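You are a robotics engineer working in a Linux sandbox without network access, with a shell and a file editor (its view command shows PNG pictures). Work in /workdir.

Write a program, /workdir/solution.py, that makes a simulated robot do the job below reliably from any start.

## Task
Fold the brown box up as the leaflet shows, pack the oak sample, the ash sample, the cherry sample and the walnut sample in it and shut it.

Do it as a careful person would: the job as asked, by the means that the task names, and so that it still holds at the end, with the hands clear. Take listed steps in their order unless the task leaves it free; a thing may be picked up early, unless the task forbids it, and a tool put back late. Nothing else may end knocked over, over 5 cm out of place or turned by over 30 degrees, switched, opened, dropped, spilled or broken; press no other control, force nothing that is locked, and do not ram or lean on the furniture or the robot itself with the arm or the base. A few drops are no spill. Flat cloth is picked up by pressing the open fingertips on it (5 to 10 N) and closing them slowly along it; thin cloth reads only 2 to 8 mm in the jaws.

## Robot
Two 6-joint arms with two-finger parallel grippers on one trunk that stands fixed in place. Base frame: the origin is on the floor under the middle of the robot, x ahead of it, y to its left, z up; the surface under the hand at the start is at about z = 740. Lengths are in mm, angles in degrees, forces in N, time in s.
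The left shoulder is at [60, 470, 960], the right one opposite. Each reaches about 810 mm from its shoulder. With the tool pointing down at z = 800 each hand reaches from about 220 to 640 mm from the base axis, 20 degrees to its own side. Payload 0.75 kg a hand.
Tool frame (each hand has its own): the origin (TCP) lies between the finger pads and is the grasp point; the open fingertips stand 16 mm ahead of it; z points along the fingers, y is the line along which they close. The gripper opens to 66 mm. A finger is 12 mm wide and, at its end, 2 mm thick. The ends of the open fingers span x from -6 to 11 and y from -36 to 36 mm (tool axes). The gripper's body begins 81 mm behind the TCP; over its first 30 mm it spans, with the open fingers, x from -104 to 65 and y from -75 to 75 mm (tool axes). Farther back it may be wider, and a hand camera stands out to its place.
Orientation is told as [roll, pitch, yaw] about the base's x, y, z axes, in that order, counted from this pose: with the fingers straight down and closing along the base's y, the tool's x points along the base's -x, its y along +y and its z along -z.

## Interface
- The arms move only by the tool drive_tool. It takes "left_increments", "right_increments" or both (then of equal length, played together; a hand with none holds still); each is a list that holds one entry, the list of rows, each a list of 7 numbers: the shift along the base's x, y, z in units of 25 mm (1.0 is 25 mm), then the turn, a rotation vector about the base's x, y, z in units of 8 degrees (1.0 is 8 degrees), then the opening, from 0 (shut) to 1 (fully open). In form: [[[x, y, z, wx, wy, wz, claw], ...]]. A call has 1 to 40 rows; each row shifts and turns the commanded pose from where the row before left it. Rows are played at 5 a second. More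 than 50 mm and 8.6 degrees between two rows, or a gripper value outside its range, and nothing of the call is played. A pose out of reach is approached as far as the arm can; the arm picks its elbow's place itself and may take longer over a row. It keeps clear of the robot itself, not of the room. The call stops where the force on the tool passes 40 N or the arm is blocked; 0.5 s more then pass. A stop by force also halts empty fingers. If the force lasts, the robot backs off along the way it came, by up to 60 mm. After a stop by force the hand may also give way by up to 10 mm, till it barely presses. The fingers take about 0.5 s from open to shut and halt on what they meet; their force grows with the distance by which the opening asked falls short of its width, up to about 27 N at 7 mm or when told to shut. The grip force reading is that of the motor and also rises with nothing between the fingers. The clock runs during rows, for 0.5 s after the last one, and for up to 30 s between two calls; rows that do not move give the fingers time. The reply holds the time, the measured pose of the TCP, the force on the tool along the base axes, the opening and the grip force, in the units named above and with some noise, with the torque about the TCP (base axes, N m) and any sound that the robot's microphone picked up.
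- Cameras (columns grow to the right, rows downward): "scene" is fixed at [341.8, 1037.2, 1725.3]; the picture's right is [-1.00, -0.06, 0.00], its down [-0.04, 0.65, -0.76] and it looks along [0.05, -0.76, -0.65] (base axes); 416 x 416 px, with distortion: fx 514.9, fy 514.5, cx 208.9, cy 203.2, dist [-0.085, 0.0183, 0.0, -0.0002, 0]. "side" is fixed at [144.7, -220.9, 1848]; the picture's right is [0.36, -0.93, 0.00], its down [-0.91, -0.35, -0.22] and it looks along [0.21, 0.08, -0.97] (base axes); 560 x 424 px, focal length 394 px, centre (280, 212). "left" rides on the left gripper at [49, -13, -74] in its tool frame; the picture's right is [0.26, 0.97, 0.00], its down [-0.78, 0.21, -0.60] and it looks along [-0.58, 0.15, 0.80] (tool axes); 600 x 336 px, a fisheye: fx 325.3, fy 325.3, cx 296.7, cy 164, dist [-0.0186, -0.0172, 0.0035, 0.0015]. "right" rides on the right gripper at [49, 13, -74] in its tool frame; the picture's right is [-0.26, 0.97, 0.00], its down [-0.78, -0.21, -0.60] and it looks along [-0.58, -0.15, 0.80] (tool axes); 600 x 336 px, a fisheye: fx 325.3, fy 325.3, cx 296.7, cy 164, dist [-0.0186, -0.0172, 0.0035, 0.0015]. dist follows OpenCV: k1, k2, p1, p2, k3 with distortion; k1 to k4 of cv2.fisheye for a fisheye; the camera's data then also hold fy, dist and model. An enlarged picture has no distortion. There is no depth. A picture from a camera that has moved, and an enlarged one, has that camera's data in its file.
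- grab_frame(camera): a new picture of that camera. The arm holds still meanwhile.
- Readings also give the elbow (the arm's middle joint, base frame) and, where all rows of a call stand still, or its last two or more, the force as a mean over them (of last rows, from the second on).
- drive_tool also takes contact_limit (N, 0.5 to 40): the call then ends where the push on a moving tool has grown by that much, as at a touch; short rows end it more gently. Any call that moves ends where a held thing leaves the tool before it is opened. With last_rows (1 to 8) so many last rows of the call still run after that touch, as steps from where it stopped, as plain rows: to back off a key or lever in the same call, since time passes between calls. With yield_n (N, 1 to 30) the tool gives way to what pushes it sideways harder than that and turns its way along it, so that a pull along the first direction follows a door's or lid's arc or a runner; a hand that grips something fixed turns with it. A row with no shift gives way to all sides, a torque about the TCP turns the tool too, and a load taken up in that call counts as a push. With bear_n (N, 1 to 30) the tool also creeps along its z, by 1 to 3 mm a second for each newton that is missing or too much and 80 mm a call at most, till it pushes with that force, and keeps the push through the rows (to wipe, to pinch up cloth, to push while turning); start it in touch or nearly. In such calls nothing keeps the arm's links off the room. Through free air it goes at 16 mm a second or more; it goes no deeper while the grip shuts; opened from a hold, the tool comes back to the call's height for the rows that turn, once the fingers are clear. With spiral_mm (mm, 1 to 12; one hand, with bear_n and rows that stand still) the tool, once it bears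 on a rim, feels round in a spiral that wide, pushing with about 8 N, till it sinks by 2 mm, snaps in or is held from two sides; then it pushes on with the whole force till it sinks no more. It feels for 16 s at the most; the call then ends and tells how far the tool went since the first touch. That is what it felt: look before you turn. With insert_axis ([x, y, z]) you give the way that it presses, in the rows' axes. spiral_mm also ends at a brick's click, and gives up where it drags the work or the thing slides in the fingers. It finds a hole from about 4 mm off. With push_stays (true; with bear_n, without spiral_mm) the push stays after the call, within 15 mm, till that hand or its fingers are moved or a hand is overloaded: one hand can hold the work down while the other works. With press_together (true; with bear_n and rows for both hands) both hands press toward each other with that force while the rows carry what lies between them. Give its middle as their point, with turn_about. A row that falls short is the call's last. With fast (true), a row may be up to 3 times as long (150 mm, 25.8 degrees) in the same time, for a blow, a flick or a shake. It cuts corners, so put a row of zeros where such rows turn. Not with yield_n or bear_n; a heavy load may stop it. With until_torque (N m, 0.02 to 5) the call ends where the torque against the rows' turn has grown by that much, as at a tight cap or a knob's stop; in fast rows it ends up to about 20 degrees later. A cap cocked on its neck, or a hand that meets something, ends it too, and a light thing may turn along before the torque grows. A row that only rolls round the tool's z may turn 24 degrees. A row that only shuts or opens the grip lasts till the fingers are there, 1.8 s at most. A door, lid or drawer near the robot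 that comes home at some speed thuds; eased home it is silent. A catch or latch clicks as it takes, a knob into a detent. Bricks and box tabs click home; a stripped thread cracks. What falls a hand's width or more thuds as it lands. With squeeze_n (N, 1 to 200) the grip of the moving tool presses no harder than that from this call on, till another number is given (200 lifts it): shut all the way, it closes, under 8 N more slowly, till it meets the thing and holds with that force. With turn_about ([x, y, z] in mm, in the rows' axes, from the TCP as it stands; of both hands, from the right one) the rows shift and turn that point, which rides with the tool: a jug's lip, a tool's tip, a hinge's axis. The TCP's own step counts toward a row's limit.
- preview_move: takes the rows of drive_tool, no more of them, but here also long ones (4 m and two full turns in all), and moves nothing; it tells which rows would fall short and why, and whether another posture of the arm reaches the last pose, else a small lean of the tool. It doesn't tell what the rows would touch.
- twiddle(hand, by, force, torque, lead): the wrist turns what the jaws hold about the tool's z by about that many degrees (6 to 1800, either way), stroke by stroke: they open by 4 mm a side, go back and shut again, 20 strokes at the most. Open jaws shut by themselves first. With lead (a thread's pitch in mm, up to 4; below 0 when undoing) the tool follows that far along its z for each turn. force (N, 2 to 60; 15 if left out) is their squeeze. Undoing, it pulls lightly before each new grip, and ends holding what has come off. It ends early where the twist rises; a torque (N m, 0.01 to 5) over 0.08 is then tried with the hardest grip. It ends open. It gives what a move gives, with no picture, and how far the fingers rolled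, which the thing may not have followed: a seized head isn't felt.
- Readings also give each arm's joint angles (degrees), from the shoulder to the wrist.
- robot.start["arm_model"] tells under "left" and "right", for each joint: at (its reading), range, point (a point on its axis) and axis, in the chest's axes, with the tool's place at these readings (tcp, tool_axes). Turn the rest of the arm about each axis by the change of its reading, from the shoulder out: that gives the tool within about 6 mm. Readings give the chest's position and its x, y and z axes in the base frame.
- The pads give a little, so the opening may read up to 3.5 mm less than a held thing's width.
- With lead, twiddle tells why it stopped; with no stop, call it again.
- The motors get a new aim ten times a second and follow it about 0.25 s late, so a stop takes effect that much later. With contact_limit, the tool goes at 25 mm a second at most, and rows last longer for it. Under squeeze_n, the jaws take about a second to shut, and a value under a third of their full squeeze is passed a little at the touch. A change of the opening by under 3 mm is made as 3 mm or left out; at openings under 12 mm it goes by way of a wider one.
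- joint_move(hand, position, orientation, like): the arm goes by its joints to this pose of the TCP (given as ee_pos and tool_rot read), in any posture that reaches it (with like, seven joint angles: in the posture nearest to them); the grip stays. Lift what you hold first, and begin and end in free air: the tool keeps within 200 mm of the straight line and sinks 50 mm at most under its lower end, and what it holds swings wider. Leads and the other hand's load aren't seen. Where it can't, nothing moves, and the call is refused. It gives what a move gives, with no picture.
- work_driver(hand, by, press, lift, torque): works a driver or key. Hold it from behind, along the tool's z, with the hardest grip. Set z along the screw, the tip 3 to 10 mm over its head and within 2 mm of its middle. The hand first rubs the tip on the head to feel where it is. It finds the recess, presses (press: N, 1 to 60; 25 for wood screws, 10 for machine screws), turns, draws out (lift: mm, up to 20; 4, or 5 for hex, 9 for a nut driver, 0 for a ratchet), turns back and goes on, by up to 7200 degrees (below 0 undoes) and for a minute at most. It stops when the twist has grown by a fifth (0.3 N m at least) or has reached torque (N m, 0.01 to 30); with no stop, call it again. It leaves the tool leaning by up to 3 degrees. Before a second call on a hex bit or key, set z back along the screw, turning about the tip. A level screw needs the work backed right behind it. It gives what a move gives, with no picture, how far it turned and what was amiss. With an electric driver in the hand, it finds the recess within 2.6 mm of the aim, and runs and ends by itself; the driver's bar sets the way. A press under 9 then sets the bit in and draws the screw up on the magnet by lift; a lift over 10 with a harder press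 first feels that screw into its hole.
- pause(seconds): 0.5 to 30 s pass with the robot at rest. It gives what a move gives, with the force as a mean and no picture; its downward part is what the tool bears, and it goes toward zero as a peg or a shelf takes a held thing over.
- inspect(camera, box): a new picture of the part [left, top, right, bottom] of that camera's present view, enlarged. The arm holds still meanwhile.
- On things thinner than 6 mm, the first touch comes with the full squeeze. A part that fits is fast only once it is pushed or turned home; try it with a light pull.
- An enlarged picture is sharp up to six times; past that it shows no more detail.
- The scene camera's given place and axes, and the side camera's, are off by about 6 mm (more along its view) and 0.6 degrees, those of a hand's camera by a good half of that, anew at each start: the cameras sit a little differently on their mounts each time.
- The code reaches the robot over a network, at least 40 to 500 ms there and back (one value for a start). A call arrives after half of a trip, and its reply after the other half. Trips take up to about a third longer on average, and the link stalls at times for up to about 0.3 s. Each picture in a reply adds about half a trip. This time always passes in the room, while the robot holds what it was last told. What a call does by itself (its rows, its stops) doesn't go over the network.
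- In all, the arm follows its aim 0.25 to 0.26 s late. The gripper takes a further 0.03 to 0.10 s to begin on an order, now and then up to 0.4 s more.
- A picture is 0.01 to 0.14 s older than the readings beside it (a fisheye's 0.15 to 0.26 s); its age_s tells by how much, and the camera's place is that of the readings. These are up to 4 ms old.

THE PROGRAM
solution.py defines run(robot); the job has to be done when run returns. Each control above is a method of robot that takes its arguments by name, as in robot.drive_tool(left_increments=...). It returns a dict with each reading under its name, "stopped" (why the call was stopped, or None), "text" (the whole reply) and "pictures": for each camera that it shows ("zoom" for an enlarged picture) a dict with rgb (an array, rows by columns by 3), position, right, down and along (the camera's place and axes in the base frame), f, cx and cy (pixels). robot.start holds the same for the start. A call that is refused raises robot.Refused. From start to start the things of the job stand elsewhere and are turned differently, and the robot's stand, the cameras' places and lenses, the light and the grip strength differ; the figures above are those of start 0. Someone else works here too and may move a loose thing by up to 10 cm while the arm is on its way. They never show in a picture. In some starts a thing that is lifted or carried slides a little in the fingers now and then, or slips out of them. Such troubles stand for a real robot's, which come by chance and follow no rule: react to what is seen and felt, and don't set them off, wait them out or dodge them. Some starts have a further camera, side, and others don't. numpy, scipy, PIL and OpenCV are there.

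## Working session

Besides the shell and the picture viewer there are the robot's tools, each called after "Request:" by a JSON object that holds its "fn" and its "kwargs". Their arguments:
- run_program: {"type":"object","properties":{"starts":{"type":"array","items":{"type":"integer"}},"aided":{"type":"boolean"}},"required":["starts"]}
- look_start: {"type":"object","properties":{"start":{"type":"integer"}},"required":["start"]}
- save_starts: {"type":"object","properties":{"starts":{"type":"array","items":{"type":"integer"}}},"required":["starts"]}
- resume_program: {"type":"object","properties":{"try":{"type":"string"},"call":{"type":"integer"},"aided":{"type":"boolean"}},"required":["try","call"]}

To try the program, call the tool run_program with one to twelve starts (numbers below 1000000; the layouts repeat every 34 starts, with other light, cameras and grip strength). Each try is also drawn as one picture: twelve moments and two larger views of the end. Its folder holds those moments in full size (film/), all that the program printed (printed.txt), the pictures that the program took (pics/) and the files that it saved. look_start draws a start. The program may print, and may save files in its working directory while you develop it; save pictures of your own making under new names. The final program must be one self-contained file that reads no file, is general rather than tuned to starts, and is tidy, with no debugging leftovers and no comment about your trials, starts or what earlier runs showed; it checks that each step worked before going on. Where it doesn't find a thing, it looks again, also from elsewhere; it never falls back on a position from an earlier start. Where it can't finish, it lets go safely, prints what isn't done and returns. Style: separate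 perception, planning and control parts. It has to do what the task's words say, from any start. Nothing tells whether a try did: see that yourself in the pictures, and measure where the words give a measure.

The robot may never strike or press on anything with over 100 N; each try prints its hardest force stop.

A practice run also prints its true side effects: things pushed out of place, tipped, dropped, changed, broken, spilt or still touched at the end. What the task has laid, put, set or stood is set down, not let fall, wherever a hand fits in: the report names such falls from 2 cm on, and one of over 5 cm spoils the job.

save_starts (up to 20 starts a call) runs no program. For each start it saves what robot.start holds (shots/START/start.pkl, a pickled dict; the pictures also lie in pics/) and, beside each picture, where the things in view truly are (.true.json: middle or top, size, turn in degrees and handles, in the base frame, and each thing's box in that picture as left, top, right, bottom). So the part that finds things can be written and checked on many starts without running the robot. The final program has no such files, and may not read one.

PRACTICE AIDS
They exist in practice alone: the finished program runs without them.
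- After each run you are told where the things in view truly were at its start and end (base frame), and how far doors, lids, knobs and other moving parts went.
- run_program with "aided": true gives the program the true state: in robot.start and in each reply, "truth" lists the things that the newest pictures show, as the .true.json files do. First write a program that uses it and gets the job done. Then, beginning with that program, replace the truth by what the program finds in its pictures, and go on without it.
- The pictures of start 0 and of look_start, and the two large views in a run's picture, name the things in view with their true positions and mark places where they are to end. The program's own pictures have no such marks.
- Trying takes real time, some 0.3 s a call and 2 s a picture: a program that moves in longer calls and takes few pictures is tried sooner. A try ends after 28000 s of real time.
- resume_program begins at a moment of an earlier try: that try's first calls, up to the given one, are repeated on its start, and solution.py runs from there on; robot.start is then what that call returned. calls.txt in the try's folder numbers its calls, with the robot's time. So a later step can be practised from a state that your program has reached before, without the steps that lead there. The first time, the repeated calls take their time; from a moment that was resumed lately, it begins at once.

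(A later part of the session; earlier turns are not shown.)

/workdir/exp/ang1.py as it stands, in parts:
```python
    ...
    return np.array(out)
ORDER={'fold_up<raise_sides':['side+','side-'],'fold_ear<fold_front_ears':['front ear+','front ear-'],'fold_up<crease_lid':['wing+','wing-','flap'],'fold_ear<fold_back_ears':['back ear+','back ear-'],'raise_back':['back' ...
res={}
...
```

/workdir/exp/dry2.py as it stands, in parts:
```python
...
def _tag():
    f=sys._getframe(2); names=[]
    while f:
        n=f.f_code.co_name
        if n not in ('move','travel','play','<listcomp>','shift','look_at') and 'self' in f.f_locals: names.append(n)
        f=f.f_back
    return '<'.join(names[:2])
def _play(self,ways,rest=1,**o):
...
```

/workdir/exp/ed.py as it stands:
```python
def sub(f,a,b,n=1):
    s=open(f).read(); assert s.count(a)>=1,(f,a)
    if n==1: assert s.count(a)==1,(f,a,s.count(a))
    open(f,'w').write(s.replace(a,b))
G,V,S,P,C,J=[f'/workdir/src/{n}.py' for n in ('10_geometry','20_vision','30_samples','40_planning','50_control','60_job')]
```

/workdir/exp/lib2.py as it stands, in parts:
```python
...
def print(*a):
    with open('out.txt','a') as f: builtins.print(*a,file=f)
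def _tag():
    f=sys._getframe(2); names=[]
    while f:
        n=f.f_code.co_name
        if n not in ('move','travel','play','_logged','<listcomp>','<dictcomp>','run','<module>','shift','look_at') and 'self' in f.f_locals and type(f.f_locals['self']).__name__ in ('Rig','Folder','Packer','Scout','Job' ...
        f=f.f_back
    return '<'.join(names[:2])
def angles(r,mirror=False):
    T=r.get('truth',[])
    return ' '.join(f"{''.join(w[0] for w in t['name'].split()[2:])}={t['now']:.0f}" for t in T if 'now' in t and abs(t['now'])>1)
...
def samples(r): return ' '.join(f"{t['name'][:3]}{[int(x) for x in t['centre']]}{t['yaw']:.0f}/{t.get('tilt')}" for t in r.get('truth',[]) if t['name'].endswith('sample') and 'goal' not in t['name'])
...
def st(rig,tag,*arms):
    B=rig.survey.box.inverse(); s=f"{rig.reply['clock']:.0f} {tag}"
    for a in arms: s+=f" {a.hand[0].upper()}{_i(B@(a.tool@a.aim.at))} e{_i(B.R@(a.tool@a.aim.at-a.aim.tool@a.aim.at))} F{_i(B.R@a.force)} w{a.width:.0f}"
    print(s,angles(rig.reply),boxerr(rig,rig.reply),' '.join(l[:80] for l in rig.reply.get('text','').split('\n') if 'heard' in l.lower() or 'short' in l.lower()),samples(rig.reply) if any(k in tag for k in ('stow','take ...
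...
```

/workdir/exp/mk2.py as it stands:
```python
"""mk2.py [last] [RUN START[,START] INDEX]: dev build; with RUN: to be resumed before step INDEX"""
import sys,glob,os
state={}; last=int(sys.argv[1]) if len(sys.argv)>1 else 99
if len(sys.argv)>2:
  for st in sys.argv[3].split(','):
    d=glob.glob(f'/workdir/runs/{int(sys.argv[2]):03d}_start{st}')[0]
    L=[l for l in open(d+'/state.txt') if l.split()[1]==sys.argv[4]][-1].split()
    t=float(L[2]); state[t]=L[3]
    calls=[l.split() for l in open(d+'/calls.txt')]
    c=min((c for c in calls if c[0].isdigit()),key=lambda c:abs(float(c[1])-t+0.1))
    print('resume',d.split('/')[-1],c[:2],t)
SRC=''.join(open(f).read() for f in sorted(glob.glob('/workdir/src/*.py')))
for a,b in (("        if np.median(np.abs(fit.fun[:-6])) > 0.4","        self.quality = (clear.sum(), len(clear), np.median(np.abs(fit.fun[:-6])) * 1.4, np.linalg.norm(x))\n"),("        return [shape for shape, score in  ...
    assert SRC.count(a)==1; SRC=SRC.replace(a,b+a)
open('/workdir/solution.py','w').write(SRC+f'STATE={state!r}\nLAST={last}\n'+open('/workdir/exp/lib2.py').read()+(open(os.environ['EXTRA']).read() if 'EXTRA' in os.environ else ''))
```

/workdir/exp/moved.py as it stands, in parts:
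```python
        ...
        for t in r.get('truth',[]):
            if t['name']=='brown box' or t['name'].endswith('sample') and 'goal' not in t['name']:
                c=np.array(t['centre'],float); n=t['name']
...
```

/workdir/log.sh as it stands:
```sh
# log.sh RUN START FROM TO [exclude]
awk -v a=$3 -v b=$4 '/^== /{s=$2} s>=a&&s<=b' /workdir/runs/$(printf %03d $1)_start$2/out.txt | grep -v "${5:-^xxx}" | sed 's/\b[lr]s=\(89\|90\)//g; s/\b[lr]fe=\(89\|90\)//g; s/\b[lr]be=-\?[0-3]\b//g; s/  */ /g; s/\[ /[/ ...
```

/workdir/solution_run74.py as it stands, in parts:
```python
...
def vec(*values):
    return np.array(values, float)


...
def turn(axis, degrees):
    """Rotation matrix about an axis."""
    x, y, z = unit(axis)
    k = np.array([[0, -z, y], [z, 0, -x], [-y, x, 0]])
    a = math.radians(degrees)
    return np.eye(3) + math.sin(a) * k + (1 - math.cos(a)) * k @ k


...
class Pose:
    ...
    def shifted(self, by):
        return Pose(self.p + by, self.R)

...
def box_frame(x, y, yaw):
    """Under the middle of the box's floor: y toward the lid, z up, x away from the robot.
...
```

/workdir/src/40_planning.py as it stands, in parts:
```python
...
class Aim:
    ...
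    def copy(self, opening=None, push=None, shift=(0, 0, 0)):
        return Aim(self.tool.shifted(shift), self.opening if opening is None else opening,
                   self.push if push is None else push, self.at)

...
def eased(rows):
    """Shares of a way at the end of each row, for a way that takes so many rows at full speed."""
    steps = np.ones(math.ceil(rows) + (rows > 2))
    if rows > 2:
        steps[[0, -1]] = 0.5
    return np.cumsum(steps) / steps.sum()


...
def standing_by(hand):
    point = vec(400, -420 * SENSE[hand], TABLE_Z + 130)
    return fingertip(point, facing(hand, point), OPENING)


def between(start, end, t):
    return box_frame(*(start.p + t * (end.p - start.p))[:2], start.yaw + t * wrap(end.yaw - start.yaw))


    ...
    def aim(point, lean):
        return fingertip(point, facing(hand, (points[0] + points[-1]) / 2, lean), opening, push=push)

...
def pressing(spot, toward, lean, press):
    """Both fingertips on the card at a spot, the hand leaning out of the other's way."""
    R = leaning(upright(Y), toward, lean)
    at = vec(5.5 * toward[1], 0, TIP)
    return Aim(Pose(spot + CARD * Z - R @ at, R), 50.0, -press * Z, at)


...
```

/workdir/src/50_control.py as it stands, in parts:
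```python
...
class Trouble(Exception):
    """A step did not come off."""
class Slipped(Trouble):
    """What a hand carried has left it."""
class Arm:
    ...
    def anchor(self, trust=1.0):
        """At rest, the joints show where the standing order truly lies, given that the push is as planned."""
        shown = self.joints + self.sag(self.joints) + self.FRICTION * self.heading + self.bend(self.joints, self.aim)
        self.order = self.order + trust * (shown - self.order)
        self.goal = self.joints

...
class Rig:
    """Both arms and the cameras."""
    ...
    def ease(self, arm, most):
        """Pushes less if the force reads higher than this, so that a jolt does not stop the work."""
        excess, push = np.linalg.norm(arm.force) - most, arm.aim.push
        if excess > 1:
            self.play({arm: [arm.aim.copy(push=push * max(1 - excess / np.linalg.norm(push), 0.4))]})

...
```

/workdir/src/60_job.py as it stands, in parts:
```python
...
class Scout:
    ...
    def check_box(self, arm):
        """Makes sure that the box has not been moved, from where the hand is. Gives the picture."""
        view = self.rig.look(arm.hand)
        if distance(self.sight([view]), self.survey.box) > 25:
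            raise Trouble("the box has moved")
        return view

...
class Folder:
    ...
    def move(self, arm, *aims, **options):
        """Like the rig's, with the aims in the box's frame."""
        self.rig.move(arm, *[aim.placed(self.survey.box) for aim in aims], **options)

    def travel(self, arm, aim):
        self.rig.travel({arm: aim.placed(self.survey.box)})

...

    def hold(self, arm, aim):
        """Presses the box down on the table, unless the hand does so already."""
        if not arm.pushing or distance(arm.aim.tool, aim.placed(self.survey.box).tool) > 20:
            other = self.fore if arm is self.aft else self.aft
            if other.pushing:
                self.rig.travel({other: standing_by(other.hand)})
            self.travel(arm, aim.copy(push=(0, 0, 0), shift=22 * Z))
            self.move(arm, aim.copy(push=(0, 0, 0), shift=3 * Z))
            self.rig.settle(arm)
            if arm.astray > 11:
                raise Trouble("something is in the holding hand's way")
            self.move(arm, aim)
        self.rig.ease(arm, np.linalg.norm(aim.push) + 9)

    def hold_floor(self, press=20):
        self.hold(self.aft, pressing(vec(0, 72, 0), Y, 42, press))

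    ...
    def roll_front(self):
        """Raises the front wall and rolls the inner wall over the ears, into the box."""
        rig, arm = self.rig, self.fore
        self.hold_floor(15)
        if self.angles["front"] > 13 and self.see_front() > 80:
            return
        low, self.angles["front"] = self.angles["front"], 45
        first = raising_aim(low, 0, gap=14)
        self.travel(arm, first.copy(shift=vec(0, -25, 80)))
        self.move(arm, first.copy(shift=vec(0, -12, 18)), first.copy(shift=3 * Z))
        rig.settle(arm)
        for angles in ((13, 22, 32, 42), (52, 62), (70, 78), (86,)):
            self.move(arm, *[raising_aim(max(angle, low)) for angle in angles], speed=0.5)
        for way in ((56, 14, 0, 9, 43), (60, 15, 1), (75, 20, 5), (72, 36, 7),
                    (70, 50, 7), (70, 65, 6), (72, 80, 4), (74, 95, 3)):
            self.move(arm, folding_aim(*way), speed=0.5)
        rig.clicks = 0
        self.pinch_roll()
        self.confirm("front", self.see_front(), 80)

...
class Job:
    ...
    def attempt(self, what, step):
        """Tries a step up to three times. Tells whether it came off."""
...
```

```bash
cd /workdir && cat > /tmp/e5.py <<'E'
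exec(open('exp/ed.py').read())
sub(J,'''    def hold(self, arm, aim):
        """Presses the box down on the table, unless the hand does so already."""''','''    def hold(self, arm, aim, most=33):
        """Presses the box down on the table, unless the hand does so already, with at most this reading of force."""''')
sub(J,'''self.rig.ease(arm, np.linalg.norm(aim.push) + 9)''','''self.rig.ease(arm, most)''')
sub(J,'''    def hold_floor(self, press=20):
        self.hold(self.aft, pressing(vec(0, 72, 0), Y, 42, press))''','''    def hold_floor(self, most=33):
        self.hold(self.aft, pressing(vec(0, 72, 0), Y, 42, 20), most)''')
sub(J,'self.hold_floor(15)','self.hold_floor(25)',2)
E
python3 /tmp/e5.py; grep -n "hold_floor(" src/60_job.py | wc -l; ls exp/*.py | tr '\n' ' '; ./log.sh 77 291780 17 18 | cut -c1-130 | head -50
```

```text
7
exp/ang.py exp/ang1.py exp/blk.py exp/chk.py exp/col2.py exp/col3.py exp/colours.py exp/curls.py exp/dev.py exp/dry.py exp/dry2.py exp/e1.py exp/e10.py exp/e11.py exp/e12.py exp/e13.py exp/e14.py exp/e15.py exp/e16.py exp/e17.py exp/e18.py exp/e19.py exp/e2.py exp/e20.py exp/e20d.py exp/e21.py exp/e3.py exp/e4.py exp/e5.py exp/e6.py exp/e7.py exp/e8.py exp/e9.py exp/ed.py exp/edge.py exp/forces.py exp/fric.py exp/inbox.py exp/lib0.py exp/lib1.py exp/lib2.py exp/mk.py exp/mk2.py exp/mont.py exp/moved.py exp/nips.py exp/nips2.py exp/pnp.py exp/reabs.py exp/rect.py exp/sees.py exp/show.py exp/slides.py exp/steps.py exp/stowpics.py exp/t.py exp/unused.py exp/x1.py exp/x2.py exp/x3.py == 17 packing the oak sample real 969 oak[389, 420, 750]-113/0 ash[409, -371, 750]17/0 che[480, 357, 750]166/0 wal[605, -337, 750]
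698 see_sample<reach_for L[-39 399 104] e[-0 -1 -1] F[-1 0 2] w64 lf=52 l=-1 llw=102 rlw=102 wt=84 fw=89 iw=95 bw=34 B(0,-2,1) 
700 take<pack L[-10 481 88] e[-0 1 0] F[0 0 1] w64 lf=52 l=-1 wt=84 llw=102 fw=89 rlw=102 iw=95 bw=34 B(0,-2,1) oak[389, 420, 750]
702 take<pack L[-8 478 32] e[2 -2 0] F[1 0 2] w64 lf=52 l=-1 wt=84 llw=102 fw=89 rlw=102 iw=95 bw=34 B(0,-2,1) oak[389, 420, 750]-
703 settle<take L[-9 478 32] e[0 -1 -0] F[3 -0 -1] w64 lf=52 l=-1 wt=84 llw=102 fw=89 rlw=102 iw=95 bw=34 B(0,-2,1) oak[389, 420, 
704 take<pack L[-9 478 9] e[0 -1 1] F[0 -0 1] w64 lf=52 l=-1 wt=84 fw=89 llw=102 iw=95 rlw=102 bw=34 B(0,-2,1) oak[389, 420, 750]-
705 grip<take L[-10 480 9] e[-0 0 1] F[-1 -0 3] w45 lf=52 l=-1 wt=84 fw=89 llw=102 iw=95 rlw=102 bw=34 B(0,-2,1) oak[389, 421, 750
707 pack<attempt L[-10 479 39] e[-0 0 1] F[0 -1 -4] w45 lf=52 l=-1 wt=84 llw=102 fw=89 rlw=102 iw=95 bw=34 B(0,-2,1) 
714 stow<pack L[30 218 204] e[-1 2 -0] F[-5 4 -2] w45 lf=52 rlw=102 l=-1 llw=102 bw=34 rbe=92 lbe=87 wt=84 fw=89 iw=95 B(0,-2,1) o
 missing left 0.028 | 
719 stow<pack L[31 44 43] e[0 -2 4] F[-1 1 2] w45 rbe=92 bw=34 lbe=87 iw=95 wt=84 fw=89 rlw=102 l=-1 B(0,-2,1) oak[428, -16, 784]9
720 settle<set_down L[31 45 40] e[-0 -1 1] F[2 -2 1] w45 rbe=92 bw=34 lbe=87 iw=95 wt=84 fw=89 l=-1 rlw=102 B(0,-2,1) oak[427, -15
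722 set_down<stow L[30 46 12] e[-1 0 1] F[0 -1 8] w45 rbe=92 bw=34 lbe=87 iw=95 wt=84 fw=89 l=-1 rlw=102 B(0,-2,1) oak[427, -13, 7
724 grip<set_down L[28 49 5] e[-3 3 -6] F[-1 1 4] w56 rbe=92 bw=33 lbe=87 iw=95 wt=84 fw=89 l=-1 rlw=102 B(0,-2,1) oak[427, -13, 7
725 lift<set_down L[31 47 63] e[-0 1 -3] F[1 -0 -3] w56 rbe=92 bw=33 lbe=87 wt=84 iw=95 rlw=102 fw=89 l=-1 B(0,-2,1) oak[427, -13,
729 stow<pack L[32 218 204] e[1 2 -0] F[5 -4 1] w66 lf=52 rlw=102 l=-1 llw=102 bw=33 rbe=92 lbe=87 wt=84 fw=89 B(0,-2,1) oak[427, 
733 stow<pack L[-2 480 127] e[1 0 -3] F[0 0 1] w66 lf=52 l=-1 wt=84 fw=89 llw=102 rlw=102 iw=95 bw=33 B(0,-2,1) oak[427, -13, 753]
== 18 packing the ash sample real 1003 oak[427, -13, 753]90/0 ash[409, -371, 750]17/0 che[480, 357, 750]166/0 wal[605, -337, 750]-
736 see_sample<reach_for R[-63 -337 105] e[1 1 -0] F[3 2 -1] w64 lf=52 wt=84 fw=89 iw=95 l=-1 llw=102 rlw=102 bw=33 B(0,-2,1) 
739 take<pack R[13 -313 87] e[-3 -3 -1] F[-3 -0 1] w64 lf=52 wt=84 fw=89 iw=95 l=-1 llw=102 rlw=102 bw=33 B(0,-2,1) oak[427, -13, 
740 take<pack R[17 -310 34] e[2 1 2] F[1 -1 2] w64 lf=52 fw=89 wt=84 iw=95 l=-1 llw=102 rlw=102 bw=33 B(0,-2,1) oak[427, -13, 753]
741 settle<take R[16 -310 32] e[0 0 -0] F[1 0 2] w64 lf=52 fw=89 wt=84 iw=95 l=-1 llw=102 rlw=102 bw=33 B(0,-2,1) oak[427, -13, 75
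743 take<pack R[16 -310 8] e[0 -0 -0] F[-0 -1 2] w64 lf=52 fw=89 wt=84 iw=95 l=-1 llw=102 rlw=102 bw=33 B(0,-2,1) oak[427, -13, 75
744 grip<take R[16 -310 7] e[0 0 -1] F[2 0 2] w45 lf=52 fw=89 wt=84 iw=95 l=-1 llw=102 rlw=102 bw=33 B(0,-2,1) oak[427, -13, 753]9
745 pack<attempt R[15 -310 37] e[-1 0 -1] F[-1 -1 -4] w45 lf=52 fw=89 wt=84 iw=95 l=-1 llw=102 rlw=102 bw=33 B(0,-2,1) 
750 stow<pack R[30 -33 82] e[-1 -1 1] F[-4 -5 -0] w45 wt=84 iw=95 fw=89 rbe=92 lbe=87 bw=33 lf=52 rlw=102 B(0,-2,1) oak[427, -13, 
 missing right 0.001 | 
752 stow<pack R[32 -31 40] e[1 1 1] F[2 1 1] w45 wt=84 iw=95 fw=89 rbe=92 bw=33 lbe=87 lf=52 rlw=102 B(0,-2,1) oak[427, -13, 753]9
754 set_down<stow R[30 -32 8] e[-1 -0 -3] F[1 -0 8] w45 iw=95 fw=89 wt=84 rbe=92 bw=33 lbe=87 lf=52 rlw=102 B(0,-2,1) oak[427, -13
755 grip<set_down R[29 -34 5] e[-2 -2 -6] F[1 0 1] w56 iw=95 fw=89 wt=84 rbe=92 bw=33 lbe=87 lf=52 l=-1 B(0,-2,1) oak[427, -13, 75
757 lift<set_down R[31 -31 64] e[-0 1 -2] F[-0 -0 -3] w56 wt=84 iw=95 fw=89 rbe=92 lbe=87 bw=33 lf=52 rlw=102 B(0,-2,1) oak[427, -
758 stow<pack R[30 -32 80] e[-1 0 -1] F[0 0 -3] w66 wt=84 iw=95 fw=89 rbe=92 lbe=87 bw=33 lf=52 rlw=102 B(0,-2,1) oak[427, -13, 75
762 stow<pack R[9 -359 130] e[1 1 -0] F[5 1 -1] w66 lf=52 l=-1 wt=84 fw=89 llw=102 iw=95 rlw=102 bw=33 B(0,-2,1) oak[427, -13, 753
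```

```bash
cd /workdir && cat > /tmp/e6.py <<'E'
exec(open('exp/ed.py').read())
sub(J,'''            self.travel(arm, aim.copy(push=(0, 0, 0), shift=22 * Z))
            self.move(arm, aim.copy(push=(0, 0, 0), shift=3 * Z))
''','''            self.travel(arm, aim.copy(push=(0, 0, 0), shift=75 * Z))
            self.scout.check_box(arm)
            self.move(arm, aim.copy(push=(0, 0, 0), shift=22 * Z), speed=1.5)
            arm.anchor()
            self.move(arm, aim.copy(push=(0, 0, 0), shift=3 * Z))
''')
E
python3 /tmp/e6.py; cat > exp/x4.py <<'E'
PLANS={
 (416,-16): dict(slip=[(17,'pack<attempt'),(18,'stow<pack')]),
 (336,-14): dict(slip=[(17,'stow<pack')]),
 (364,-130): dict(shift=[1,17,18,19],miss=[20]),
 (392,13): dict(move=[5]),
 (303,-35): dict(move=[11],noside=1),
 (450,-118): dict(noside=1),
 (347,-118): dict(move=[18]),
 (440,14): dict(move=[22],noside=1),
 (364,-117): dict(abort=[(3,'sweep<fold_up',2),(8,'curl_front<attempt',7),(9,'pinch_roll<roll_front',4)]),
 (338,-18): dict(abort=[(9,'roll_front<attempt',10),(11,'sweep<fold_up',2),(14,'fold_ear<fold_back_ear',2),(16,'swing<raise_back',3)]),
 (366,-12): dict(abort=[(22,'lower_lid<shut',1),(22,'tuck_flap<shut',8)]),
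 (340,-103): dict(wrong=[1],slip=[(1,'put<park'),(19,'stow<pack',2)]),
}
def hook(job):
    rig,scout,folder,packer=job.rig,job.scout,job.folder,job.packer
    if 'PLAN' in globals(): plan=PLAN
    else:
        c=[t for t in rig.robot.start['truth'] if t['name']=='brown box'][0]['centre']
        plan=PLANS[min(PLANS,key=lambda k:abs(k[0]-c[0])+abs(k[1]-c[1]))]
    print('PLAN',plan); now=dict(i=-1); seen={}
    if plan.get('noside'): scout.cameras=['scene']
    steps=job.steps(); attempt=job.attempt
    def attempted(what,step):
        i=now['i']=[w for w,_ in steps].index(what); seen.clear(); S=rig.survey
        if i in plan.get('move',[]):
            rig.travel({a:standing_by(h) for h,a in rig.arms.items()})
            B=S.box; s=np.sign(B.R[1,1]); far=box_frame(B.p[0]-25,B.p[1]-65*s,B.yaw-9*s); print('INJECT move')
            (folder.tow if folder.angles.get('front',0)>80 else folder.drag)([between(B,far,t) for t in (0,*eased(9))])
            rig.travel({a:standing_by(h) for h,a in rig.arms.items()}); st(rig,'moved')
        if i in plan.get('wrong',[]): S.state[36:]+=(40,-70,12); print('INJECT wrong box')
        if i in plan.get('shift',[]):
            n=list(scout.samples)[0]; scout.samples[n]=scout.samples[n].shifted(turn(Z,100*i)@vec(90,0,0)); print('INJECT shift',n)
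        return attempt(what,step)
    job.attempt=attempted
    see=scout.see_sample
    def saw(name):
        arm=see(name)
        if now['i'] in plan.get('miss',[]):
            plan['miss'].remove(now['i']); scout.samples[name]=scout.samples[name].shifted(scout.samples[name].R@vec(10,35,0)); print('INJECT miss')
        return arm
    scout.see_sample=saw
    play=Rig.play
    def _logged(self,ways,*a,**k):
        tag=_tag(); play(self,ways,*a,**k); seen[tag]=seen.get(tag,0)+1
        for kind in ('slip','abort'):
            for e in plan.get(kind,[]):
                if e[0]==now['i'] and tag.startswith(e[1]) and seen[tag]==(e[2] if len(e)>2 else 1):
                    plan[kind].remove(e); print('INJECT',kind,e)
                    if kind=='abort': raise Trouble('injected')
                    arm=list(ways)[0]; _play(self,{arm:[arm.aim.copy(opening=56)]},rest=5); _play(self,{arm:[arm.aim.copy(opening=0)]},rest=3); st(self,'stow dropped',arm)
                    raise Slipped('injected')
    globals()['_tag']=_tag2
    Rig.play=_logged
def _tag2():
    f=sys._getframe(2); names=[]
    while f:
        n=f.f_code.co_name
        if n not in ('move','travel','play','_logged','<listcomp>','<dictcomp>','run','<module>','shift','look_at') and 'self' in f.f_locals and type(f.f_locals['self']).__name__ in ('Rig','Folder','Packer','Scout','Job'): names.append(n)
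        f=f.f_back
    return '<'.join(names[:2])
E
grep -h "put<" runs/077_start557616/out.txt | head -3 | cut -c1-80; grep -h "fold_ear<fold_b\|lower_lid<\|swing<" runs/077_start557616/out.txt | cut -c1-40 | tr '\n' ';'; timeout 400 python3 exp/dry2.py 0 0-23 2>&1 | cut -c1-120 | uniq | grep -v "sweep\|nip"; EXTRA=exp/x4.py python3 exp/mk2.py 23; python3 -c "
import random; random.seed(79)
print([34*random.randrange(300,29000)+l for l in (25,26,27,28,29,31,32,33,17,540643%34,557616%34)])"
```

```text
57 put<park L[67 479 35] e[1 1 -3] F[5 0 -3] w45  B(3,1,-0)  oak[499, 354, 776]1
93 put<park R[218 -191 37] e[0 -2 -1] F[2 0 -2] w45  B(3,1,-0)  oak[495, 354, 75
610 fold_ear<fold_back_ear L[132 120 65];623 fold_ear<fold_back_ear L[63 52 23] e;626 fold_ear<fold_back_ear L[55 123 71] ;631 fold_ear<fold_back_ear L[-131 112 68;643 fold_ear<fold_back_ear L[-60 51 21] ;647 fold_ear<fold_back_ear L[-53 124 71];689 swing<raise_back L[-1 334 32] e[-1 -;694 swing<raise_back L[-3 191 176] e[-3 ;697 swing<raise_back L[-2 73 154] e[-2 -;894 swing<lower_lid L[1 315 104] e[1 1 1;898 swing<lower_lid L[-3 192 175] e[-3 0;902 swing<lower_lid L[-1 37 113] e[-1 -0;906 lower_lid<shut L[-1 28 85] e[-1 -0 2;layout 0
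   moved [('oak', array([440., 340.]), array([456., 372.])), ('ash', array([ 272., -340.]), array([ 273., -390.]))]
    right_sides {'gap': 21}
    lift<hold {'gap': 30}
    hold<hold_roll {'gap': 26}
   time 858
[172133, 497650, 399595, 674078, 191755, 278627, 284170, 816509, 781575, 561077, 182902]
```

```bash
cd /workdir && ls && wc -l src/*.py && cat exp/x4.py
```

```text
__pycache__
curl.sh
dry.sh
exp
exp_bak_1400
last.sh
log.sh
pics
runs
shots
show.sh
show2.sh
solution.py
solution_run74.py
src
src_bak_1600
src_bak_run58
src_bak_run59
src_bak_run65
src_bak_run73
src_bak_run74
src_bak_run77
start0
sum.sh
tr.sh
   14 src/00_head.py
  179 src/10_geometry.py
  304 src/20_vision.py
  108 src/30_samples.py
  405 src/40_planning.py
  203 src/50_control.py
  748 src/60_job.py
 1961 total
PLANS={
 (416,-16): dict(slip=[(17,'pack<attempt'),(18,'stow<pack')]),
 (336,-14): dict(slip=[(17,'stow<pack')]),
 (364,-130): dict(shift=[1,17,18,19],miss=[20]),
 (392,13): dict(move=[5]),
 (303,-35): dict(move=[11],noside=1),
 (450,-118): dict(noside=1),
 (347,-118): dict(move=[18]),
 (440,14): dict(move=[22],noside=1),
 (364,-117): dict(abort=[(3,'sweep<fold_up',2),(8,'curl_front<attempt',7),(9,'pinch_roll<roll_front',4)]),
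 (338,-18): dict(abort=[(9,'roll_front<attempt',10),(11,'sweep<fold_up',2),(14,'fold_ear<fold_back_ear',2),(16,'swing<raise_back',3)]),
 (366,-12): dict(abort=[(22,'lower_lid<shut',1),(22,'tuck_flap<shut',8)]),
 (340,-103): dict(wrong=[1],slip=[(1,'put<park'),(19,'stow<pack',2)]),
}
def hook(job):
    rig,scout,folder,packer=job.rig,job.scout,job.folder,job.packer
    if 'PLAN' in globals(): plan=PLAN
    else:
        c=[t for t in rig.robot.start['truth'] if t['name']=='brown box'][0]['centre']
        plan=PLANS[min(PLANS,key=lambda k:abs(k[0]-c[0])+abs(k[1]-c[1]))]
    print('PLAN',plan); now=dict(i=-1); seen={}
    if plan.get('noside'): scout.cameras=['scene']
    steps=job.steps(); attempt=job.attempt
    def attempted(what,step):
        i=now['i']=[w for w,_ in steps].index(what); seen.clear(); S=rig.survey
        if i in plan.get('move',[]):
            rig.travel({a:standing_by(h) for h,a in rig.arms.items()})
            B=S.box; s=np.sign(B.R[1,1]); far=box_frame(B.p[0]-25,B.p[1]-65*s,B.yaw-9*s); print('INJECT move')
            (folder.tow if folder.angles.get('front',0)>80 else folder.drag)([between(B,far,t) for t in (0,*eased(9))])
            rig.travel({a:standing_by(h) for h,a in rig.arms.items()}); st(rig,'moved')
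        if i in plan.get('wrong',[]): S.state[36:]+=(40,-70,12); print('INJECT wrong box')
        if i in plan.get('shift',[]):
            n=list(scout.samples)[0]; scout.samples[n]=scout.samples[n].shifted(turn(Z,100*i)@vec(90,0,0)); print('INJECT shift',n)
        return attempt(what,step)
    job.attempt=attempted
    see=scout.see_sample
    def saw(name):
        arm=see(name)
        if now['i'] in plan.get('miss',[]):
            plan['miss'].remove(now['i']); scout.samples[name]=scout.samples[name].shifted(scout.samples[name].R@vec(10,35,0)); print('INJECT miss')
        return arm
    scout.see_sample=saw
    play=Rig.play
    def _logged(self,ways,*a,**k):
        tag=_tag(); play(self,ways,*a,**k); seen[tag]=seen.get(tag,0)+1
        for kind in ('slip','abort'):
            for e in plan.get(kind,[]):
                if e[0]==now['i'] and tag.startswith(e[1]) and seen[tag]==(e[2] if len(e)>2 else 1):
                    plan[kind].remove(e); print('INJECT',kind,e)
                    if kind=='abort': raise Trouble('injected')
                    arm=list(ways)[0]; _play(self,{arm:[arm.aim.copy(opening=56)]},rest=5); _play(self,{arm:[arm.aim.copy(opening=0)]},rest=3); st(self,'stow dropped',arm)
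                    raise Slipped('injected')
    globals()['_tag']=_tag2
    Rig.play=_logged
def _tag2():
    f=sys._getframe(2); names=[]
    while f:
        n=f.f_code.co_name
        if n not in ('move','travel','play','_logged','<listcomp>','<dictcomp>','run','<module>','shift','look_at') and 'self' in f.f_locals and type(f.f_locals['self']).__name__ in ('Rig','Folder','Packer','Scout','Job'): names.append(n)
        f=f.f_back
    return '<'.join(names[:2])
```

Request:
{"fn": "run_program", "kwargs": {"starts": [172133,497650,399595,674078,191755,225382,278627,284170,816509,781575,561077,182902], "aided": true}}

```text
start 172133: the program crashed; ended at 30 s after 23 calls; force stops 0; side effects: none; picture: runs/083_start172133/film.png
truly, at the start (base frame, mm): brown box middle [416.0, -16.0, 741.0], turned 17.0 degrees; oak sample middle [333.0, 480.0, 750.0], turned 0.0 degrees; brown box inside top [416.0, -14.0, 743.0], turned 17.0 degrees; ash sample middle [303.0, -265.0, 750.0], turned -170.0 degrees; cherry sample middle [604.0, 325.0, 750.0], turned 67.0 degrees; walnut sample middle [489.0, -319.0, 750.0], turned 105.0 degrees; brown box left front ear middle [344.0, -161.0, 741.0], turned to -0.0 degrees (shut 90.0, open 0.0); brown box left side middle [310.0, -48.0, 741.0], turned to 0.0 degrees (shut 90.0, open 0.0); brown box lid middle [350.0, 203.0, 741.0], turned to 0.0 degrees (shut 90.0, open 0.0); brown box front wall middle [450.0, -128.0, 741.0], turned to -0.0 degrees (shut 90.0, open 0.0); brown box lid flap middle [320.0, 305.0, 741.0], turned to 0.0 degrees (shut 90.0, open 0.0); brown box right lid wing middle [447.0, 235.0, 741.0], turned to 0.0 degrees (shut 90.0, open 0.0); brown box wall top middle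 [458.0, -155.0, 741.0], turned to -0.0 degrees (shut 90.0, open 0.0); brown box left lid wing middle [252.0, 176.0, 741.0], turned to 0.0 degrees (shut 90.0, open 0.0); brown box back wall middle [383.0, 96.0, 741.0], turned to -0.0 degrees (shut 90.0, open 0.0); brown box inner wall middle [467.0, -182.0, 741.0], turned to 0.0 degrees (shut 90.0, open 0.0)
truly, at the end (base frame, mm): brown box middle [416.0, -16.0, 741.0], turned 17.0 degrees; oak sample middle [333.0, 480.0, 750.0], turned 0.0 degrees; brown box inside top [416.0, -14.0, 743.0], turned 17.0 degrees; ash sample middle [303.0, -265.0, 750.0], turned -170.0 degrees; cherry sample middle [604.0, 325.0, 750.0], turned 67.0 degrees; walnut sample middle [489.0, -319.0, 750.0], turned 105.0 degrees; brown box lid flap middle [320.0, 305.0, 741.0], turned to 0.0 degrees (shut 90.0, open 0.0); brown box right lid wing middle [447.0, 235.0, 741.0], turned to 0.0 degrees (shut 90.0, open 0.0); brown box lid middle [350.0, 203.0, 741.0], turned to 0.0 degrees (shut 90.0, open 0.0); brown box left lid wing middle [252.0, 176.0, 741.0], turned to 0.0 degrees (shut 90.0, open 0.0); brown box left front ear middle [344.0, -161.0, 741.0], turned to -0.0 degrees (shut 90.0, open 0.0); brown box inner wall middle [467.0, -182.0, 741.0], turned to 0.0 degrees (shut 90.0, open 0.0); brown box wall top middle [458.0, -155.0, 741.0], turned to -0.0 degrees (shut 90.0, open 0.0); brown box front wall middle [450.0, -128.0, 741.0], turned to -0.0 degrees (shut 90.0, open 0.0); brown box right back ear middle [490.0, 128.0, 741.0], turned to 0.0 degrees (shut 90.0, open 0.0)
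truly, parts that move: brown box left front ear turns from 90 (shut) to 0 (open) degrees: -0 at the start, -0 to -0 on the way, -0 at the end; brown box left side turns from 90 (shut) to 0 (open) degrees: 0 at the start, 0 to 0 on the way, 0 at the end; brown box lid turns from 90 (shut) to 0 (open) degrees: 0 at the start, 0 to 0 on the way, 0 at the end; brown box front wall turns from 90 (shut) to 0 (open) degrees: -0 at the start, -0 to -0 on the way, -0 at the end; brown box lid flap turns from 90 (shut) to 0 (open) degrees: 0 at the start, 0 to 0 on the way, 0 at the end; brown box right lid wing turns from 90 (shut) to 0 (open) degrees: 0 at the start, 0 to 0 on the way, 0 at the end; brown box wall top turns from 90 (shut) to 0 (open) degrees: -0 at the start, -0 to -0 on the way, -0 at the end; brown box left lid wing turns from 90 (shut) to 0 (open) degrees: 0 at the start, 0 to 0 on the way, 0 at the end
Traceback (most recent call last):
  File "solution.py", line 2047, in run
    if index>first: dump(job,index)
                    ~~~~^^^^^^^^^^^
  File "solution.py", line 2032, in dump
    builtins.print('CMD',index,rig.reply['clock'],base64.b64encode(zlib.compress(pickle.dumps(s))).decode(),file=open('state.txt','a'))
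                                                                                 ~~~~~~~~~~~~^^^
AttributeError: Can't get local object 'hook.<locals>.saw'

start 497650: the program crashed; ended at 32 s after 23 calls; force stops 0; side effects: none; picture: runs/083_start497650/film.png
truly, at the start (base frame, mm): brown box middle [336.0, -14.0, 741.0], turned 28.0 degrees; oak sample middle [389.0, 420.0, 750.0], turned -113.0 degrees; brown box inside top [336.0, -12.0, 743.0], turned 28.0 degrees; ash sample middle [401.0, -345.0, 750.0], turned 4.0 degrees; cherry sample middle [426.0, 293.0, 750.0], turned -124.0 degrees; walnut sample middle [609.0, -286.0, 750.0], turned -19.0 degrees; brown box left front ear middle [294.0, -170.0, 741.0], turned to -0.0 degrees (shut 90.0, open 0.0); brown box front wall middle [392.0, -117.0, 741.0], turned to -0.0 degrees (shut 90.0, open 0.0); brown box wall top middle [405.0, -142.0, 741.0], turned to -0.0 degrees (shut 90.0, open 0.0); brown box inner wall middle [418.0, -166.0, 741.0], turned to 0.0 degrees (shut 90.0, open 0.0); brown box left side middle [238.0, -67.0, 741.0], turned to 0.0 degrees (shut 90.0, open 0.0); brown box right front ear middle [490.0, -65.0, 741.0], turned to -0.0 degrees (shut 90.0, open 0.0); brown box right back ear middle [379.0, 141.0, 741.0], turned to 0.0 degrees (shut 90.0, open 0.0); brown box right side middle [435.0, 39.0, 741.0], turned to 0.0 degrees (shut 90.0, open 0.0); brown box back wall middle [281.0, 89.0, 741.0], turned to -0.0 degrees (shut 90.0, open 0.0); brown box right lid wing middle [316.0, 238.0, 741.0], turned to 0.0 degrees (shut 90.0, open 0.0)
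truly, at the end (base frame, mm): brown box middle [336.0, -14.0, 741.0], turned 28.0 degrees; oak sample middle [389.0, 420.0, 750.0], turned -113.0 degrees; brown box inside top [336.0, -12.0, 743.0], turned 28.0 degrees; ash sample middle [401.0, -345.0, 750.0], turned 4.0 degrees; cherry sample middle [426.0, 293.0, 750.0], turned -124.0 degrees; walnut sample middle [609.0, -286.0, 750.0], turned -19.0 degrees; brown box right lid wing middle [316.0, 238.0, 741.0], turned to 0.0 degrees (shut 90.0, open 0.0); brown box lid flap middle [177.0, 281.0, 741.0], turned to 0.0 degrees (shut 90.0, open 0.0); brown box lid middle [228.0, 187.0, 741.0], turned to 0.0 degrees (shut 90.0, open 0.0); brown box left front ear middle [294.0, -170.0, 741.0], turned to -0.0 degrees (shut 90.0, open 0.0); brown box inner wall middle [418.0, -166.0, 741.0], turned to 0.0 degrees (shut 90.0, open 0.0); brown box right back ear middle [379.0, 141.0, 741.0], turned to 0.0 degrees (shut 90.0, open 0.0); brown box wall top middle [405.0, -142.0, 741.0], turned to -0.0 degrees (shut 90.0, open 0.0); brown box front wall middle [392.0, -117.0, 741.0], turned to -0.0 degrees (shut 90.0, open 0.0)
truly, parts that move: brown box left front ear turns from 90 (shut) to 0 (open) degrees: -0 at the start, -0 to -0 on the way, -0 at the end; brown box front wall turns from 90 (shut) to 0 (open) degrees: -0 at the start, -0 to -0 on the way, -0 at the end; brown box wall top turns from 90 (shut) to 0 (open) degrees: -0 at the start, -0 to -0 on the way, -0 at the end; brown box inner wall turns from 90 (shut) to 0 (open) degrees: 0 at the start, 0 to 0 on the way, 0 at the end; brown box left side turns from 90 (shut) to 0 (open) degrees: 0 at the start, 0 to 0 on the way, 0 at the end; brown box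 right front ear turns from 90 (shut) to 0 (open) degrees: -0 at the start, -0 to -0 on the way, -0 at the end; brown box right back ear turns from 90 (shut) to 0 (open) degrees: 0 at the start, 0 to 0 on the way, 0 at the end; brown box right side turns from 90 (shut) to 0 (open) degrees: 0 at the start, 0 to 0 on the way, 0 at the end
Traceback (most recent call last):
  File "solution.py", line 2047, in run
    if index>first: dump(job,index)
                    ~~~~^^^^^^^^^^^
  File "solution.py", line 2032, in dump
    builtins.print('CMD',index,rig.reply['clock'],base64.b64encode(zlib.compress(pickle.dumps(s))).decode(),file=open('state.txt','a'))
                                                                                 ~~~~~~~~~~~~^^^
AttributeError: Can't get local object 'hook.<locals>.saw'

start 399595: the program crashed; ended at 34 s after 23 calls; force stops 0; side effects: none; picture: runs/083_start399595/film.png
truly, at the start (base frame, mm): brown box middle [364.0, -130.0, 741.0], turned 1.0 degrees; oak sample middle [492.0, 322.0, 750.0], turned 173.0 degrees; brown box inside top [364.0, -128.0, 743.0], turned 1.0 degrees; ash sample middle [328.0, -609.0, 750.0], turned -107.0 degrees; cherry sample middle [625.0, 69.0, 750.0], turned -129.0 degrees; walnut sample middle [361.0, -402.0, 750.0], turned -53.0 degrees; brown box inner wall middle [368.0, -303.0, 741.0], turned to 0.0 degrees (shut 90.0, open 0.0); brown box left lid wing middle [256.0, 99.0, 741.0], turned to 0.0 degrees (shut 90.0, open 0.0); brown box left back ear middle [249.0, -16.0, 741.0], turned to 0.0 degrees (shut 90.0, open 0.0); brown box wall top middle [368.0, -275.0, 741.0], turned to -0.0 degrees (shut 90.0, open 0.0); brown box lid middle [358.0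, 99.0, 741.0], turned to 0.0 degrees (shut 90.0, open 0.0); brown box back wall middle [361.0, -13.0, 741.0], turned to -0.0 degrees (shut 90.0, open 0.0); brown box front wall middle [367.0, -246.0, 741.0], turned to -0.0 degrees (shut 90.0, open 0.0); brown box right front ear middle [478.0, -244.0, 741.0], turned to -0.0 degrees (shut 90.0, open 0.0); brown box lid flap middle [355.0, 205.0, 741.0], turned to 0.0 degrees (shut 90.0, open 0.0); brown box right lid wing middle [459.0, 104.0, 741.0], turned to 0.0 degrees (shut 90.0, open 0.0)
truly, at the end (base frame, mm): brown box middle [364.0, -130.0, 741.0], turned 1.0 degrees; oak sample middle [492.0, 322.0, 750.0], turned 173.0 degrees; brown box inside top [364.0, -128.0, 743.0], turned 1.0 degrees; ash sample middle [328.0, -609.0, 750.0], turned -107.0 degrees; cherry sample middle [625.0, 69.0, 750.0], turned -129.0 degrees; walnut sample middle [361.0, -402.0, 750.0], turned -53.0 degrees; brown box inner wall middle [368.0, -303.0, 741.0], turned to 0.0 degrees (shut 90.0, open 0.0); brown box wall top middle [368.0, -275.0, 741.0], turned to -0.0 degrees (shut 90.0, open 0.0); brown box front wall middle [367.0, -246.0, 741.0], turned to -0.0 degrees (shut 90.0, open 0.0); brown box left front ear middle [255.0, -250.0, 741.0], turned to -0.0 degrees (shut 90.0, open 0.0); brown box lid flap middle [355.0, 205.0, 741.0], turned to 0.0 degrees (shut 90.0, open 0.0); brown box right front ear middle [478.0, -244.0, 741.0], turned to -0.0 degrees (shut 90.0, open 0.0); brown box left side middle [252.0, -133.0, 741.0], turned to 0.0 degrees (shut 90.0, open 0.0); leaflet middle [693.0, -260.0, 873.0], turned -109.0 degrees; brown box lid middle [358.0, 99.0, 741.0], turned to 0.0 degrees (shut 90.0, open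 0.0); brown box right side middle [475.0, -127.0, 741.0], turned to 0.0 degrees (shut 90.0, open 0.0)
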